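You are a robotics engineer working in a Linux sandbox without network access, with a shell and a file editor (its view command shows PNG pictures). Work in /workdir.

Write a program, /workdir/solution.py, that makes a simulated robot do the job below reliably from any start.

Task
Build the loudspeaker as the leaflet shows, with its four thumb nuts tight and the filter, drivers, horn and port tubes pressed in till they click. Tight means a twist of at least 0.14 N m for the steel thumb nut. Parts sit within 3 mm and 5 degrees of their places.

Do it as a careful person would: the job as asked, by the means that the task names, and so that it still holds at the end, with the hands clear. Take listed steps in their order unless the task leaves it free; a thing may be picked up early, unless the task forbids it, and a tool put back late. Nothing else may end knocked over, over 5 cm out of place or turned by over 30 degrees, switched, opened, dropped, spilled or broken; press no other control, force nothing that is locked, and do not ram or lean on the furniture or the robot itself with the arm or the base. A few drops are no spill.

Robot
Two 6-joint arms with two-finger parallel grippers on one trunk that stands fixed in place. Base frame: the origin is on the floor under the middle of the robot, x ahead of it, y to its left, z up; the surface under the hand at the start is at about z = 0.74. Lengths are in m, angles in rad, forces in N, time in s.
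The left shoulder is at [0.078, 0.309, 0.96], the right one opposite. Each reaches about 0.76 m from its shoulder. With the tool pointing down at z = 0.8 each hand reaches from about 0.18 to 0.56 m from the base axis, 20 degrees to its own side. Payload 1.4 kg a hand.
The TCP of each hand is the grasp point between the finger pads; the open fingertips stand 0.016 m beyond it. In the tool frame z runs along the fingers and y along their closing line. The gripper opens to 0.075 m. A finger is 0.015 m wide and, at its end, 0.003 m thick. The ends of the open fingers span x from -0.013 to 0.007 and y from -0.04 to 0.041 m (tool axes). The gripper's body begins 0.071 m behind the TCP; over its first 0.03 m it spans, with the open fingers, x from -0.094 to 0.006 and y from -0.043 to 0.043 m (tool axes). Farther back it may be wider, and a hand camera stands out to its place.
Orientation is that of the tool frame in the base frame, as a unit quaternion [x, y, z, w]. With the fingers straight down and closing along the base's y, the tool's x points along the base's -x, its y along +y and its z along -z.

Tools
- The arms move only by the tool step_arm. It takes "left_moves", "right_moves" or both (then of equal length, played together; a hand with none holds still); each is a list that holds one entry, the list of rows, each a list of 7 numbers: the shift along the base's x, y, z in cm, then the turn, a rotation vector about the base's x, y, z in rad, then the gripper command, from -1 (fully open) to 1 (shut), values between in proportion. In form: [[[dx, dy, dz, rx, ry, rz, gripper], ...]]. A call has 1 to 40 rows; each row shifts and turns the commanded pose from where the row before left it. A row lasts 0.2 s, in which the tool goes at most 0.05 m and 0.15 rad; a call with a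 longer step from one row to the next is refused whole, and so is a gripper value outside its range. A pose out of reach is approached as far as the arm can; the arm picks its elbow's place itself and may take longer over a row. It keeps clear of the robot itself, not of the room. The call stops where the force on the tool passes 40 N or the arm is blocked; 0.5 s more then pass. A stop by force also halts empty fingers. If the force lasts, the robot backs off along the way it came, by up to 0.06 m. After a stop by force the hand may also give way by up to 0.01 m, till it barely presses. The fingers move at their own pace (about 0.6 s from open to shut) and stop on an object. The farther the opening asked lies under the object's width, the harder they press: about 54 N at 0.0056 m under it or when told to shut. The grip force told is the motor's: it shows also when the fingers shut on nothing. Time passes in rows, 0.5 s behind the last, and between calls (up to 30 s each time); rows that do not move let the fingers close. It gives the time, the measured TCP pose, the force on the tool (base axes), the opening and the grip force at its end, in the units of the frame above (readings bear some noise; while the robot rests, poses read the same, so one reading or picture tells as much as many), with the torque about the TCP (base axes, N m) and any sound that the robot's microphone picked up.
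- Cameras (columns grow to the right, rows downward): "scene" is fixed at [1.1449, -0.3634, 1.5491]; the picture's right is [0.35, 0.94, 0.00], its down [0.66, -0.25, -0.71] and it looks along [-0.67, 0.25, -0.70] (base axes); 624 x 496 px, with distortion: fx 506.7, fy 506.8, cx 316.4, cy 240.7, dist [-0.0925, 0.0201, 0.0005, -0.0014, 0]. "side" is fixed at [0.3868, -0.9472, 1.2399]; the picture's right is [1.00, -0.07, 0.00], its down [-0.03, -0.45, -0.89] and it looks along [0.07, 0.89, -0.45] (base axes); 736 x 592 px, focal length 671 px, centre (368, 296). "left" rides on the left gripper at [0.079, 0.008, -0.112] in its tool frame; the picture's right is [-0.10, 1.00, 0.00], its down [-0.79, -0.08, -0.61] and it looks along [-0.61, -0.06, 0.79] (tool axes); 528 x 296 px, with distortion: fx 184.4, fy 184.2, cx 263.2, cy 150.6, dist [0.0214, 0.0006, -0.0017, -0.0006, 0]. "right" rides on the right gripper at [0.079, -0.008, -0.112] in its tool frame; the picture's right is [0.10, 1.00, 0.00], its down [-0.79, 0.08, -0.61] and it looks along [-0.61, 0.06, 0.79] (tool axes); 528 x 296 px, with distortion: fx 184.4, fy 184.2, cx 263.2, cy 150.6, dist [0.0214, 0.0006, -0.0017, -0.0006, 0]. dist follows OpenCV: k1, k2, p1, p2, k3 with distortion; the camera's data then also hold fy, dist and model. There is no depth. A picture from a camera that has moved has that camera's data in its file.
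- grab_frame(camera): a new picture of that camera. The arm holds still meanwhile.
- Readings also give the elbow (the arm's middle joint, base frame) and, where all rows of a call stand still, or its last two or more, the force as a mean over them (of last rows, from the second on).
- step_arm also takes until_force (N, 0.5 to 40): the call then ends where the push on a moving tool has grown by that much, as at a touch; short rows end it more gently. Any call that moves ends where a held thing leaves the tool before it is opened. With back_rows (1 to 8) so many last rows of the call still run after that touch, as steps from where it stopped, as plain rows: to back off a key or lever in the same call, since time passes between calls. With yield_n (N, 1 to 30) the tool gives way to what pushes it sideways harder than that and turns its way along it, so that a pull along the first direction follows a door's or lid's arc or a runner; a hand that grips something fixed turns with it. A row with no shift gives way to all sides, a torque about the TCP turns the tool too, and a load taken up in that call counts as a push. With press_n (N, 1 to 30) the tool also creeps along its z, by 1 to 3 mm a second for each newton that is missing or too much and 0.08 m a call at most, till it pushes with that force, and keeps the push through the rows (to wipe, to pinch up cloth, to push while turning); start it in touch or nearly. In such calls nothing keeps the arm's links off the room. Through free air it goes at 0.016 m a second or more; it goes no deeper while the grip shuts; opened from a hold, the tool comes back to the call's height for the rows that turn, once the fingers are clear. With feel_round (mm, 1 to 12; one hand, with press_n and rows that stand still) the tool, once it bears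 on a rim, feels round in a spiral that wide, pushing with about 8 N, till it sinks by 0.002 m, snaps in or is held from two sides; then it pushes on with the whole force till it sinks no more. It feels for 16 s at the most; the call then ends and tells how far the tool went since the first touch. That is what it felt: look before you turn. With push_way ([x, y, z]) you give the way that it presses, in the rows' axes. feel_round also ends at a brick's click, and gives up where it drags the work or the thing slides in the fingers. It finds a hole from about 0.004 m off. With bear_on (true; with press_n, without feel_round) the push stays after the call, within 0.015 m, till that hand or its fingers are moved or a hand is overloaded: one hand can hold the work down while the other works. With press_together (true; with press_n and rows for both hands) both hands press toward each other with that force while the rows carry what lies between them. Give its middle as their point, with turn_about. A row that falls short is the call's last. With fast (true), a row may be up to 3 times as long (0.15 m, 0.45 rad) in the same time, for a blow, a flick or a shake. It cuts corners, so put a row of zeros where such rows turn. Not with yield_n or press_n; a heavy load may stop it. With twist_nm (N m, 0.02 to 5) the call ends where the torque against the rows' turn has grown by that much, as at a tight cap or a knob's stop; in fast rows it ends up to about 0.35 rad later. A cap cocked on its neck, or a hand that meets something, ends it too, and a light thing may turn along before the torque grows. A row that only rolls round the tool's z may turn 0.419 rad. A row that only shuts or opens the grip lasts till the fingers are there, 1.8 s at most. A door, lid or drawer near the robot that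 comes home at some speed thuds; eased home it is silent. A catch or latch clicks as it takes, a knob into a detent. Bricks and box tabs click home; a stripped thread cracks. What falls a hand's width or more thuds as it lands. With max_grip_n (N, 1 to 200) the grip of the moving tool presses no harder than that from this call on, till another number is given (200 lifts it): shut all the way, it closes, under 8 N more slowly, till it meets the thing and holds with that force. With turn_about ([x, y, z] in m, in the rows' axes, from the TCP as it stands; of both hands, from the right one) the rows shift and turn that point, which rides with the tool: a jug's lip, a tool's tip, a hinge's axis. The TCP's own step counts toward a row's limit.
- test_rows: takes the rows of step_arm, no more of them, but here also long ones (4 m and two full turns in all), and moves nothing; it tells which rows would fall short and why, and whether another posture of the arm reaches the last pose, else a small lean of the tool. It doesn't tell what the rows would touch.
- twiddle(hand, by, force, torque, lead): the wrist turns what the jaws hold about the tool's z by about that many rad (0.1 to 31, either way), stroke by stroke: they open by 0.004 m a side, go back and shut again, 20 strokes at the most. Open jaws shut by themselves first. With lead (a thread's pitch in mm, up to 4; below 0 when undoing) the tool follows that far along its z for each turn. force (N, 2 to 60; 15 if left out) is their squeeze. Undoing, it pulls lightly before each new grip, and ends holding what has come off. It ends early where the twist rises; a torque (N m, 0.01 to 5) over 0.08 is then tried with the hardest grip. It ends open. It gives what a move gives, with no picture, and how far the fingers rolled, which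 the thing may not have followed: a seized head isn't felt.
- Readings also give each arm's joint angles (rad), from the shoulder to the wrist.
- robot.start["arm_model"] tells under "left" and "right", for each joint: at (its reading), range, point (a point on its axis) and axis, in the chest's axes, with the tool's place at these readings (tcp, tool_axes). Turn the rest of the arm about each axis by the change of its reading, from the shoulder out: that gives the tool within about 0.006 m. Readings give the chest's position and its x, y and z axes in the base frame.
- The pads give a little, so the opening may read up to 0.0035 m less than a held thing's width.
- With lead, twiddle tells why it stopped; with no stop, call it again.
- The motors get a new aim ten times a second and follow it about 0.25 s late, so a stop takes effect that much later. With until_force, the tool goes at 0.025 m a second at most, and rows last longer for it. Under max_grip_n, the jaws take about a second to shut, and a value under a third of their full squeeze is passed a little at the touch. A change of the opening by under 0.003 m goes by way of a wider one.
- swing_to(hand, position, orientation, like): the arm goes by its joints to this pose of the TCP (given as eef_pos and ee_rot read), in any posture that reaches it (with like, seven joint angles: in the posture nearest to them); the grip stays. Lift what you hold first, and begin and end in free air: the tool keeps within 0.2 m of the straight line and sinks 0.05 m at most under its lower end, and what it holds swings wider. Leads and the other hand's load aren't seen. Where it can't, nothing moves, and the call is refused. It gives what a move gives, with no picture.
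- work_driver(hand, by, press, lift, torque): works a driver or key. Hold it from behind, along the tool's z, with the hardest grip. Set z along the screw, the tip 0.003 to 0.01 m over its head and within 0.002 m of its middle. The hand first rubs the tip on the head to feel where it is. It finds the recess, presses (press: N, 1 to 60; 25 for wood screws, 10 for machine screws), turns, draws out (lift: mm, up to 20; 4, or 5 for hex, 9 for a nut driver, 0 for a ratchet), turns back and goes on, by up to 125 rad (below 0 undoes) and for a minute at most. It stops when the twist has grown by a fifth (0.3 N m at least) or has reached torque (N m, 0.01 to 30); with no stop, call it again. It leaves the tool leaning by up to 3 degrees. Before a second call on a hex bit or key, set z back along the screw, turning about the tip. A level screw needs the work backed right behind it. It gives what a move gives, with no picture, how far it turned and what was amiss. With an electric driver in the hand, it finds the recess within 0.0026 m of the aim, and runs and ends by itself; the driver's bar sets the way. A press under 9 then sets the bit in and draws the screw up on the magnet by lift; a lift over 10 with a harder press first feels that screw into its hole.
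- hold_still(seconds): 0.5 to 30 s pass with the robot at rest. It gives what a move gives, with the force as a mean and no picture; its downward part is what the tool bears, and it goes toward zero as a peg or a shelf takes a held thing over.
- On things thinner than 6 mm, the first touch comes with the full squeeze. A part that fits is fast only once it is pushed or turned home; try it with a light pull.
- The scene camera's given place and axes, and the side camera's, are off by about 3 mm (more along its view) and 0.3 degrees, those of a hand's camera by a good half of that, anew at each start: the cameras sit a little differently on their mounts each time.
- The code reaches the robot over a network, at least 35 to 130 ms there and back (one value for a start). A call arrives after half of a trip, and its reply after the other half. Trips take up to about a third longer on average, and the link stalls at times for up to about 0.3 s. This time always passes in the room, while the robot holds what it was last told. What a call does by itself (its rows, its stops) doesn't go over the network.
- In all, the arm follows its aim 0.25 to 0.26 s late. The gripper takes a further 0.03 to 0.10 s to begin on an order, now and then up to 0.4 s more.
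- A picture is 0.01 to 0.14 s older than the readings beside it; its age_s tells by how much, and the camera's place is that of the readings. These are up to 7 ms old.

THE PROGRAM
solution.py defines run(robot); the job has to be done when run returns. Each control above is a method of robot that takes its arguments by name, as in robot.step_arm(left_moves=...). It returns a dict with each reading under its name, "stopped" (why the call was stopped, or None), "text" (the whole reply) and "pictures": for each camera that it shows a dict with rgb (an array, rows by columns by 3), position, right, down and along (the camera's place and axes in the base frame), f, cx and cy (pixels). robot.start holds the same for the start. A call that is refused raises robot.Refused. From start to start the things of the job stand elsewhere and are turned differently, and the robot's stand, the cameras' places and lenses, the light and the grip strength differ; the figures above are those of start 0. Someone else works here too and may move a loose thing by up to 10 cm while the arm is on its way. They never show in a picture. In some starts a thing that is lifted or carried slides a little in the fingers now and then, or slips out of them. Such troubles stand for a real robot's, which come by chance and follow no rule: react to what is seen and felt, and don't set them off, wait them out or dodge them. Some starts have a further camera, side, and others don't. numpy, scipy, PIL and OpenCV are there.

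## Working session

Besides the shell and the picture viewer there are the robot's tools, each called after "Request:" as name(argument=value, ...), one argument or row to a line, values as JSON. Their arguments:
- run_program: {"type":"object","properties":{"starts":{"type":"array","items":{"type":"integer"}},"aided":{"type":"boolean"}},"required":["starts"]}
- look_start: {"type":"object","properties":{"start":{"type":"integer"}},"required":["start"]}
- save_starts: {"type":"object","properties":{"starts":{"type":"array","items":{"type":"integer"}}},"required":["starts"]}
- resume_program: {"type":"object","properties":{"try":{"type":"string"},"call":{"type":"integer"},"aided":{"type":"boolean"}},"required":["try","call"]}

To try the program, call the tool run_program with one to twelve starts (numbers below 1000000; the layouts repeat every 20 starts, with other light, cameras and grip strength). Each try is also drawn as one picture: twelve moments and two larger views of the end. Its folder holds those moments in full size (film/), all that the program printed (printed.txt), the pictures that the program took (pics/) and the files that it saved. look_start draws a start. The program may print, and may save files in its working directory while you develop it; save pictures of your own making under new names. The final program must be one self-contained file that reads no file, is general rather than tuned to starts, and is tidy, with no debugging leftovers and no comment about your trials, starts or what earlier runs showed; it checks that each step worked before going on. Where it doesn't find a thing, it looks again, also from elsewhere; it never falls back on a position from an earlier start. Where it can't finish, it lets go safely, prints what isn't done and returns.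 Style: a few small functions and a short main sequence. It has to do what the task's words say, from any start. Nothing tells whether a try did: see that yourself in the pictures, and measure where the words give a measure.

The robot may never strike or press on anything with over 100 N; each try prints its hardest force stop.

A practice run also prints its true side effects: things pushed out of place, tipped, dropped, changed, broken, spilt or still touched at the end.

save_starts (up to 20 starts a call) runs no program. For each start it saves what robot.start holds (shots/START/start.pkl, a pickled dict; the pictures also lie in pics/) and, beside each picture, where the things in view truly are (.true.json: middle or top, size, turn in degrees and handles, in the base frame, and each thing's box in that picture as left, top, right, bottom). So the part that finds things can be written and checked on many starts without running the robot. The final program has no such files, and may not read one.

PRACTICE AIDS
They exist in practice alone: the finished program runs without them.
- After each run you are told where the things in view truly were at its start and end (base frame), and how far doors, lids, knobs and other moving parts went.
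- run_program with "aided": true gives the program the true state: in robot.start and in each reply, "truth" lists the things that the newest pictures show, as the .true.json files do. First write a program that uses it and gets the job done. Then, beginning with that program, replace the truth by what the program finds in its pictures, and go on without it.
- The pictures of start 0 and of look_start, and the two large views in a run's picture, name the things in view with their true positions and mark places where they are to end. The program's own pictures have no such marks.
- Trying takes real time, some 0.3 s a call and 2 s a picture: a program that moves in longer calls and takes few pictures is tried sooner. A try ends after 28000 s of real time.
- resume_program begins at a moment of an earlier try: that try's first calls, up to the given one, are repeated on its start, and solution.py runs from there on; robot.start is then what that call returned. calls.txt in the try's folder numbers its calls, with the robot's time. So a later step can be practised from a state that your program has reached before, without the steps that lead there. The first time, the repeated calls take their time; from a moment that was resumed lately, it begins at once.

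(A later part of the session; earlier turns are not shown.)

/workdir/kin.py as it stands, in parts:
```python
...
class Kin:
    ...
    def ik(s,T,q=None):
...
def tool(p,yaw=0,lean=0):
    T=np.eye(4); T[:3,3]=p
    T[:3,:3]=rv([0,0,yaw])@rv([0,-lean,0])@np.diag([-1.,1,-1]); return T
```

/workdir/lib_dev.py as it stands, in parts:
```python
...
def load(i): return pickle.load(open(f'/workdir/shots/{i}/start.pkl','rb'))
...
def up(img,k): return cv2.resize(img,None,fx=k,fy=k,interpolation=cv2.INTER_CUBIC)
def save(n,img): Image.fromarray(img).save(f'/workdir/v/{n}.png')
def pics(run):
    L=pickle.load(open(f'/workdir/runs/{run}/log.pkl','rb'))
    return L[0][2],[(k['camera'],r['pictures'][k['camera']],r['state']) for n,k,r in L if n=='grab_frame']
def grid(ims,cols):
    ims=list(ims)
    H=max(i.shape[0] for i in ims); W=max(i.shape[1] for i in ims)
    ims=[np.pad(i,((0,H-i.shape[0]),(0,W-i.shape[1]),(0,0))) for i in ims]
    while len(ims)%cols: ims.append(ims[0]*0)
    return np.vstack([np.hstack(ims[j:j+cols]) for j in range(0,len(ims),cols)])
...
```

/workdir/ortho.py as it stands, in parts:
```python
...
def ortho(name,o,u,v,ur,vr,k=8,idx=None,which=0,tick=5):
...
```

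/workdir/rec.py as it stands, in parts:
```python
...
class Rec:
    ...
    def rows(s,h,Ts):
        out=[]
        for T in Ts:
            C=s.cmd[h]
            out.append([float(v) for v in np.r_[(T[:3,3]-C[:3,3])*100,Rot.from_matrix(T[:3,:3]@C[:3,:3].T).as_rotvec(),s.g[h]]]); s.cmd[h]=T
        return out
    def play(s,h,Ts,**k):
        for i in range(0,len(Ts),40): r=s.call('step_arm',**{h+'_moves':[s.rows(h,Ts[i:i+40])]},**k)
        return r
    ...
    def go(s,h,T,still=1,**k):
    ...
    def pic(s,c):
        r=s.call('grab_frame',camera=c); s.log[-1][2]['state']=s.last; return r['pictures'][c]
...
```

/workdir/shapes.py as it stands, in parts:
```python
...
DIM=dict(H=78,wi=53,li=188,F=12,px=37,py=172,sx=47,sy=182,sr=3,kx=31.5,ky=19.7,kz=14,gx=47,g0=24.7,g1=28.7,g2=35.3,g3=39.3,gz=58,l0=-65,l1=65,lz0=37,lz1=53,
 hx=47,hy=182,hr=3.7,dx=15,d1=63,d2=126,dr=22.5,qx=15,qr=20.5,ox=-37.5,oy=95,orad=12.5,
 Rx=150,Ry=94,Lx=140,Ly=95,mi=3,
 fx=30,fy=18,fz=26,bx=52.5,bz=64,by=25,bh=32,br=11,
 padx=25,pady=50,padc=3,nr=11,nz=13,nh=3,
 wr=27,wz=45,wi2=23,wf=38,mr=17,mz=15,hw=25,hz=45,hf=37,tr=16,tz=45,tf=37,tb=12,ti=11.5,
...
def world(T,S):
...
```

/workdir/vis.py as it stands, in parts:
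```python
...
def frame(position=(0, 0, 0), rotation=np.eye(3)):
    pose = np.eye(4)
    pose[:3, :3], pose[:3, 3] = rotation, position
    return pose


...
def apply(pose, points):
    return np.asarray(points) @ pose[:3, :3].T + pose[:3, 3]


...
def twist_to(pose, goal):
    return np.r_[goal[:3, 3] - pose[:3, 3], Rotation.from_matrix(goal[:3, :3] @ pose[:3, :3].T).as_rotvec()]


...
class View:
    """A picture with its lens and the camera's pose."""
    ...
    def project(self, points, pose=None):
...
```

```bash
cd /workdir; cat > t2.py <<'E'
from lib_dev import *; from shapes import *; from kin import Kin
np.set_printoptions(precision=1,suppress=True,linewidth=170)
poses=pickle.load(open('poses.pkl','rb')); KEEP=[0,1,3,4,5,6]
for run in ('003_start0','003_start4','003_start10','003_start15'):
    s,P=pics(run)
    for h in ('right','left'):
        K=Kin(s,h); A=[];b=[];rows=[]
        for i,(c,p,st) in enumerate(P):
            if c!=h or (run,i) not in poses: continue
            q=np.array(st[h+'_joint angles'])[KEEP]; T,Pt,Ax=K.fk(q,True); C=View(p).pose; e=twist_to(C,poses[run,i])
            J=np.vstack([np.cross(Ax,C[:3,3]-Pt).T,Ax.T]); M=np.kron(np.eye(2),T[:3,:3])
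            com=T[:3,3]-T[:3,2]*.13-T[:3,0]*.04
            tau=np.array([np.cross(com-Pt[j],[0,0,-1])@Ax[j] for j in range(6)])
            rows.append((i,np.linalg.solve(J,e)*1000,tau*100))
            w=np.array([1/.0005]*3+[1/.003]*3)[:,None]
            A.append(np.c_[J,M,J[:,1:5]*tau[1:5]/.3]*w); b.append(e*w[:,0])
        A=np.vstack(A); b=np.concatenate(b)
        for n in (12,16):
            pr=np.array([.02]*6+[.0015]*3+[.003]*3+[.02]*4)[:n]
            x=np.linalg.solve(A[:,:n].T@A[:,:n]+np.diag(pr**-2),A[:,:n].T@b); r=(b-A[:,:n]@x).reshape(-1,6)/w[:,0]
            print(run,h,x*1000,'res',r.std(0)*1000)
        if run=='003_start0':
            for r in rows: print('   ',*r)
E
python3 t2.py
```

```text
003_start0 right [ 2.7 -8.2  8.9 -6.4 15.6 36.2 -0.5 -0.8  1.2  0.5 -0.3  1.3] res [0.7 0.8 0.6 3.1 4.5 2.5]
003_start0 right [  2.7 -16.4   5.2  -5.5  15.9  36.2  -0.4  -0.8   2.4  -0.   -0.4   1.3   4.2   2.3  30.    7.1] res [0.7 0.8 0.6 3.4 2.8 2.5]
    3 [ 3.  -4.2  6.3 -7.1 19.2 37.7] [ 0.  48.4 30.4  5.2  0.   0. ]
    4 [  0.1 -12.3  20.4 -15.6  13.7  33. ] [ 0.  49.  29.6  4.8 -0.6  0. ]
    5 [ 2.3  1.6 -5.6  2.8 15.8 37.4] [ 0.  48.1 29.2  4.2 -0.   0. ]
    6 [  3.   -5.    7.9 -11.2  19.8  40.6] [ 0.  43.7 26.5  1.6  0.4 -0. ]
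    7 [  0.3  -6.7  10.5 -12.2  16.6  35.6] [ 0.  42.2 26.9  2.2 -0.2  0. ]
    8 [  0.7  -7.   10.8 -12.   20.3  36.5] [ 0.  41.4 25.3  1.4 -0.1  0. ]
    9 [ 6.6 -4.7  3.3 -8.3 19.2 38.6] [ 0.  37.  24.1  1.4  0.1  0. ]
    10 [ -1.   -3.2   6.2 -13.7  10.2  32.9] [ 0.  37.9 24.1  0.6 -0.   0. ]
    11 [-2.  -5.3  6.5 -8.4 12.9 36.3] [ 0.  44.1 27.4  3.3  0.2  0. ]
    12 [  2.3   7.9 -19.6  15.2  21.5  38.1] [ 0.  50.6 30.7  5.8  0.3  0. ]
    13 [ -1.6 -32.5  63.1 -43.    6.4  28.6] [ 0.  48.7 26.   0.9 -0.2 -0. ]
    14 [  2.8 -12.5  25.5 -22.1  16.2  38.2] [ 0.  48.3 25.4  0.3  0.2  0. ]
    15 [ -3.5  -5.4   5.8 -11.3  10.6  32.4] [ 0.  34.2 26.6  1.5  0.   0. ]
003_start0 left [  8.8 -24.4  44.9 -56.3  16.5  -0.3   1.3  -0.1  -1.8  -3.   -8.5   0. ] res [0.9 1.7 1.2 3.6 2.8 2.9]
003_start0 left [  8.3 -50.4  39.  -60.8  16.6  -0.7   0.4  -0.4  -0.9  -2.8  -5.9   0.2  12.7  15.3  -1.3  -0.1] res [0.8 1.7 1.2 2.8 2.  2.9]
    16 [  3.6 -44.1  63.9 -68.4  16.2  -2.1] [ 0.  41.3 28.1  3.3 -0.1 -0. ]
    17 [  8.9 -47.1  76.8 -75.8  17.4  -2.3] [ 0.  47.  29.6  5.1 -0.1 -0. ]
    18 [  8.5 -45.4  79.1 -76.5  17.4  -4.6] [ 0.  50.9 31.3  7.5 -0.2 -0. ]
    19 [  4.9 -39.2  58.1 -67.2  17.7  -2.4] [ 0.  39.7 27.6  5.1 -0.2  0. ]
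    20 [ 10.9 -43.9  77.4 -78.2  24.6   1.9] [ 0.  48.5 30.1  5.2 -0.   0. ]
    21 [ 14.7 -33.   59.9 -67.   25.7  -2.5] [ 0.  50.  32.1  7.4 -0.1  0. ]
    24 [ 11.1 -48.7  88.1 -88.9  22.2   6.3] [ 0.  46.7 27.1  1.9  0.4  0. ]
    25 [ 15.4 -30.9  53.2 -65.9  23.    8.5] [ 0.  42.4 26.4  2.4 -0.1 -0. ]
    26 [  5.3 -41.5  46.4 -55.   16.3  -4. ] [ 0.  33.7 26.6  1.5 -0.   0. ]
003_start4 right [  5.9 -18.1  24.4 -23.5  16.9  50.    1.4  -0.3   1.1   0.8  -5.    1.1] res [1.3 1.6 1.  4.6 5.6 2.9]
003_start4 right [  5.9 -32.4  26.2 -23.   17.2  50.1   1.5  -0.3   2.6   0.2  -4.9   1.1   7.9  -4.1  41.1   9. ] res [1.3 1.6 0.9 4.6 3.7 2.9]
003_start4 left [ -3.2  28.1 -36.   33.1  -8.1 -39.9   0.3  -2.5  -0.2   1.2   7.8   1.9] res [1.4 2.  0.7 4.5 2.  2.6]
003_start4 left [ -3.1  24.7 -24.6  32.2  -7.5 -39.8   0.5  -2.5  -0.1   1.7   7.4   2.    2.8 -13.9  17.4   5.5] res [1.4 2.  0.8 4.4 1.8 2.6]
003_start10 right [13.7 -9.2  8.6 -5.5 37.3  5.8  2.6  0.1  1.3  1.9 -2.8  0.1] res [1.3 0.8 0.8 4.1 5.3 2.7]
003_start10 right [ 13.7 -27.5  12.5  -5.6  37.6   5.8   2.7   0.1   2.7   1.3  -2.2   0.1  10.3  -5.4  37.    2.6] res [1.3 0.8 0.7 4.2 3.6 2.7]
003_start10 left [ -5.5 -21.5  40.3 -51.2 -18.6  31.9  -0.6  -0.1  -1.6   1.   -8.   -0.7] res [1.1 1.4 1.  3.3 2.6 3.2]
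003_start10 left [ -6.1 -43.9  34.4 -55.1 -18.8  31.5  -1.5  -0.3  -1.    0.9  -5.5  -0.7  10.8  15.1  -7.4  -0.2] res [1.  1.4 1.  2.7 2.  3.2]
003_start15 right [ -1.  -13.7  20.9 -21.7   0.5  36.8   3.2   0.1   1.   -2.9  -0.3   0.5] res [1.  1.2 0.7 3.2 4.9 2. ]
003_start15 right [ -1.  -22.4  20.8 -21.1   0.8  36.8   3.3   0.2   2.1  -3.4  -0.4   0.5   4.8  -1.9  33.2   8.6] res [1.  1.2 0.7 3.3 3.2 2. ]
003_start15 left [ 18.2   1.9   0.6  -5.2  37.1 -10.8   0.3  -0.4  -2.8  -3.1  -1.8   0.7] res [1.2 0.6 0.4 1.9 1.8 2.3]
003_start15 left [ 17.8 -17.2   8.6  -8.9  37.4 -11.1  -0.2  -0.6  -2.5  -2.7  -0.3   0.7  10.4  -3.4   6.6  -0.9] res [1.2 0.6 0.3 1.5 1.3 2.3]
```

```bash
cd /workdir
python3 -c "
from lib_dev import *; from shapes import *
ims=[]
for i,h in ((9,'right'),(0,'right'),(8,'right'),(16,'right')):
    s=load(i); v=View(s['pictures']['side']); T=frame(s[h+'_eef_pos'],Rotation.from_quat(s[h+'_ee_rot']).as_matrix())
    c=v.project(apply(T,[0,0,-.05])).astype(int); im=v.rgb.copy(); im=(255*(im/255)**.6).astype(np.uint8); im=up(im,3)
    for p in ([0,0,0],[0,.0375,.016],[0,-.0375,.016],[.0075,.0375,0],[-.0075,.0375,0],[.0075,-.0375,0],[-.0075,-.0375,0]):
        u=(v.project(apply(T,p))*3+1).astype(int); cv2.circle(im,tuple(u.tolist()),2,(255,0,0),-1)
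    x0=max(c[0]-130,0)*3; y0=max(c[1]-130,0)*3
    ims.append(im[y0:y0+720,x0:x0+780])
save('a',grid(ims,2))
"
```

```text
(no output)
```

View /workdir/v/a.png

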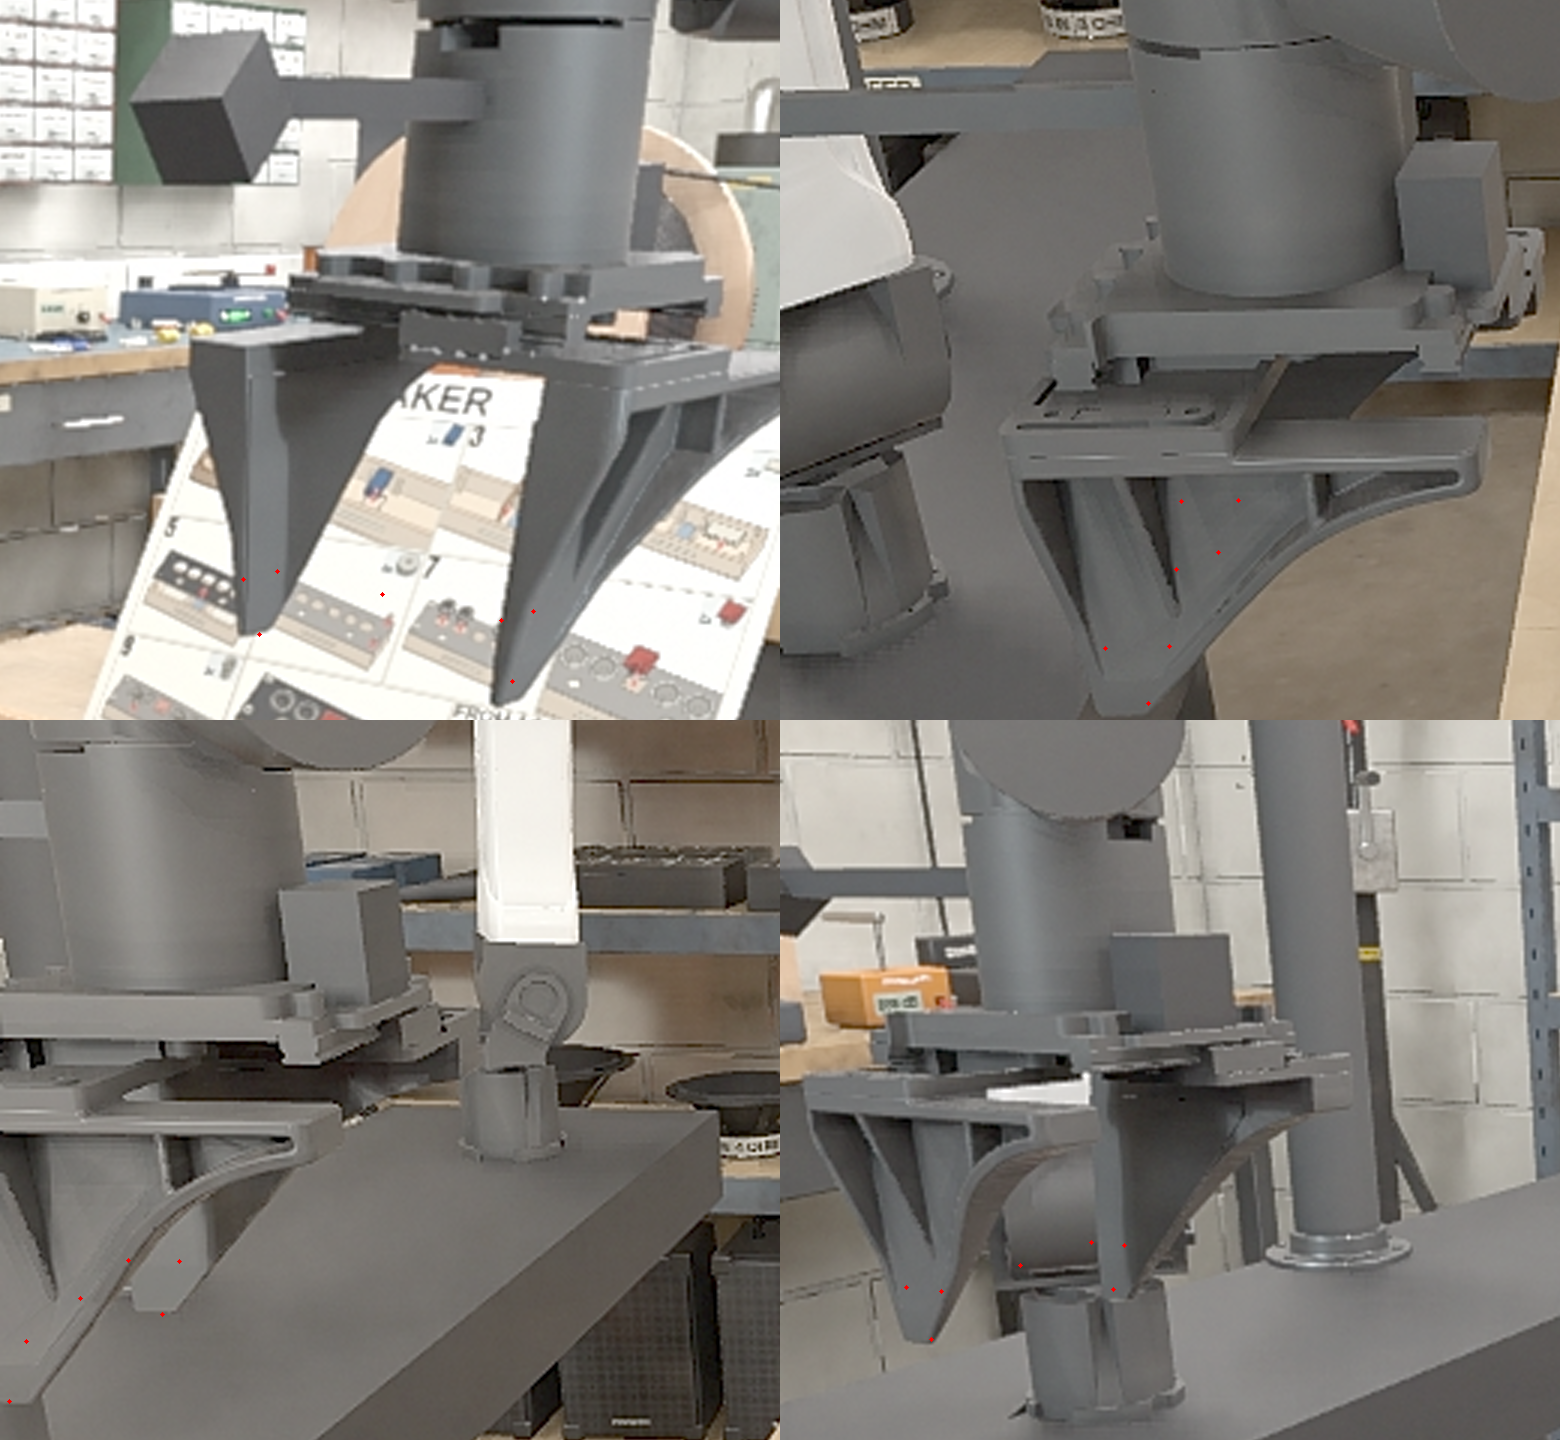

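```bash
cd /workdir; cat > solution.py <<'E'
import sys,os; sys.path.insert(0,'/workdir')
from rec import *
def run(robot):
    R=Rec(robot); rad=np.radians
    def grips(h):
        for g in (-1,-.3,.4,1):
            R.g[h]=g; R.play(h,[R.cmd[h]]*4); R.pic(h)
        R.g[h]=-1
    R.go('right',tool([0.5,-0.25,0.95],0,rad(20)))
    R.go('right',tool([0.66,-0.12,0.87],rad(10),rad(42))); grips('right')
    R.go('right',tool([0.66,-0.2,0.95],rad(0),rad(55)))
    for p,y,l in (([.78,-.24,1.0],5,70),([.79,-.22,1.03],5,70),([.79,-.27,1.02],5,72),([.79,-.2,1.01],8,75)):
        R.go('right',tool(p,rad(y),rad(l))); R.pic('right')
    R.go('right',tool([0.6,-0.3,0.97],0,rad(40)))
    R.go('left',tool([0.5,0.2,0.95],0,rad(20)))
    R.go('left',tool([0.66,0.03,0.88],rad(-25),rad(50))); grips('left')
    R.save()
E
python3 -c "
from lib_dev import *; from kin import *
K=Kin(load(0),'right')
for p,y,l in (([.78,-.24,1.0],5,70),([.79,-.22,1.03],5,70),([.79,-.27,1.02],5,72),([.79,-.2,1.01],8,75),([.66,-.12,.87],10,42)):
    q,ok=K.ik(tool(p,np.radians(y),np.radians(l))); print(ok,q.round(2))
"
```

```text
False [ 0.08  1.26  0.25  0.44  1.57 -0.  ]
False [0.11 1.45 0.25 0.81 1.6  0.01]
False [ 0.03  1.39  0.25  0.6   1.52 -0.02]
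False [ 0.14  1.13  0.51  0.2   1.57 -0.  ]
True [0.31 1.04 0.84 0.54 1.66 0.1 ]
```

```bash
cd /workdir; ls -la; wc -l *.py
```

```text
total 128
drwxr-xr-x  8 agent agent  4096 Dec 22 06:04 .
drwxr-xr-x 22 root  root   4096 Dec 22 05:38 ..
drwxr-xr-x  2 agent agent  4096 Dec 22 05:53 __pycache__
-rw-r--r--  1 agent agent  2100 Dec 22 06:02 ba.py
-rw-r--r--  1 agent agent  2283 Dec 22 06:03 ba2.py
-rw-r--r--  1 agent agent  1685 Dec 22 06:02 dim.pkl
-rw-r--r--  1 agent agent  1665 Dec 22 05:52 kin.py
-rw-r--r--  1 agent agent  2023 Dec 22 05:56 leaf.py
-rw-r--r--  1 agent agent  2163 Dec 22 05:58 lib_dev.py
-rw-r--r--  1 agent agent   790 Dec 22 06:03 o1
-rw-r--r--  1 agent agent   789 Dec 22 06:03 o2
-rw-r--r--  1 agent agent  2158 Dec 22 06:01 ortho.py
drwxr-xr-x  2 agent agent  4096 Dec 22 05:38 pics
-rw-r--r--  1 agent agent 14902 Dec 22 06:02 poses.pkl
-rw-r--r--  1 agent agent  2248 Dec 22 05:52 rec.py
drwxr-xr-x  7 agent agent  4096 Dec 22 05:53 runs
-rw-r--r--  1 agent agent  5385 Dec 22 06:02 shapes.py
drwxr-xr-x 22 agent agent  4096 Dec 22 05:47 shots
-rw-r--r--  1 agent agent   769 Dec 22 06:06 solution.py
drwxr-xr-x  3 agent agent  4096 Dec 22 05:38 start0
-rw-r--r--  1 agent agent  1226 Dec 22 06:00 t1.py
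-rw-r--r--  1 agent agent  1341 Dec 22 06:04 t2.py
drwxr-xr-x  2 agent agent  4096 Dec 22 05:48 v
-rw-r--r--  1 agent agent 12962 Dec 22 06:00 vis.py
   31 ba.py
   31 ba2.py
   33 kin.py
   35 leaf.py
   41 lib_dev.py
   29 ortho.py
   45 rec.py
   78 shapes.py
   17 solution.py
   22 t1.py
   23 t2.py
  270 vis.py
  655 total
```

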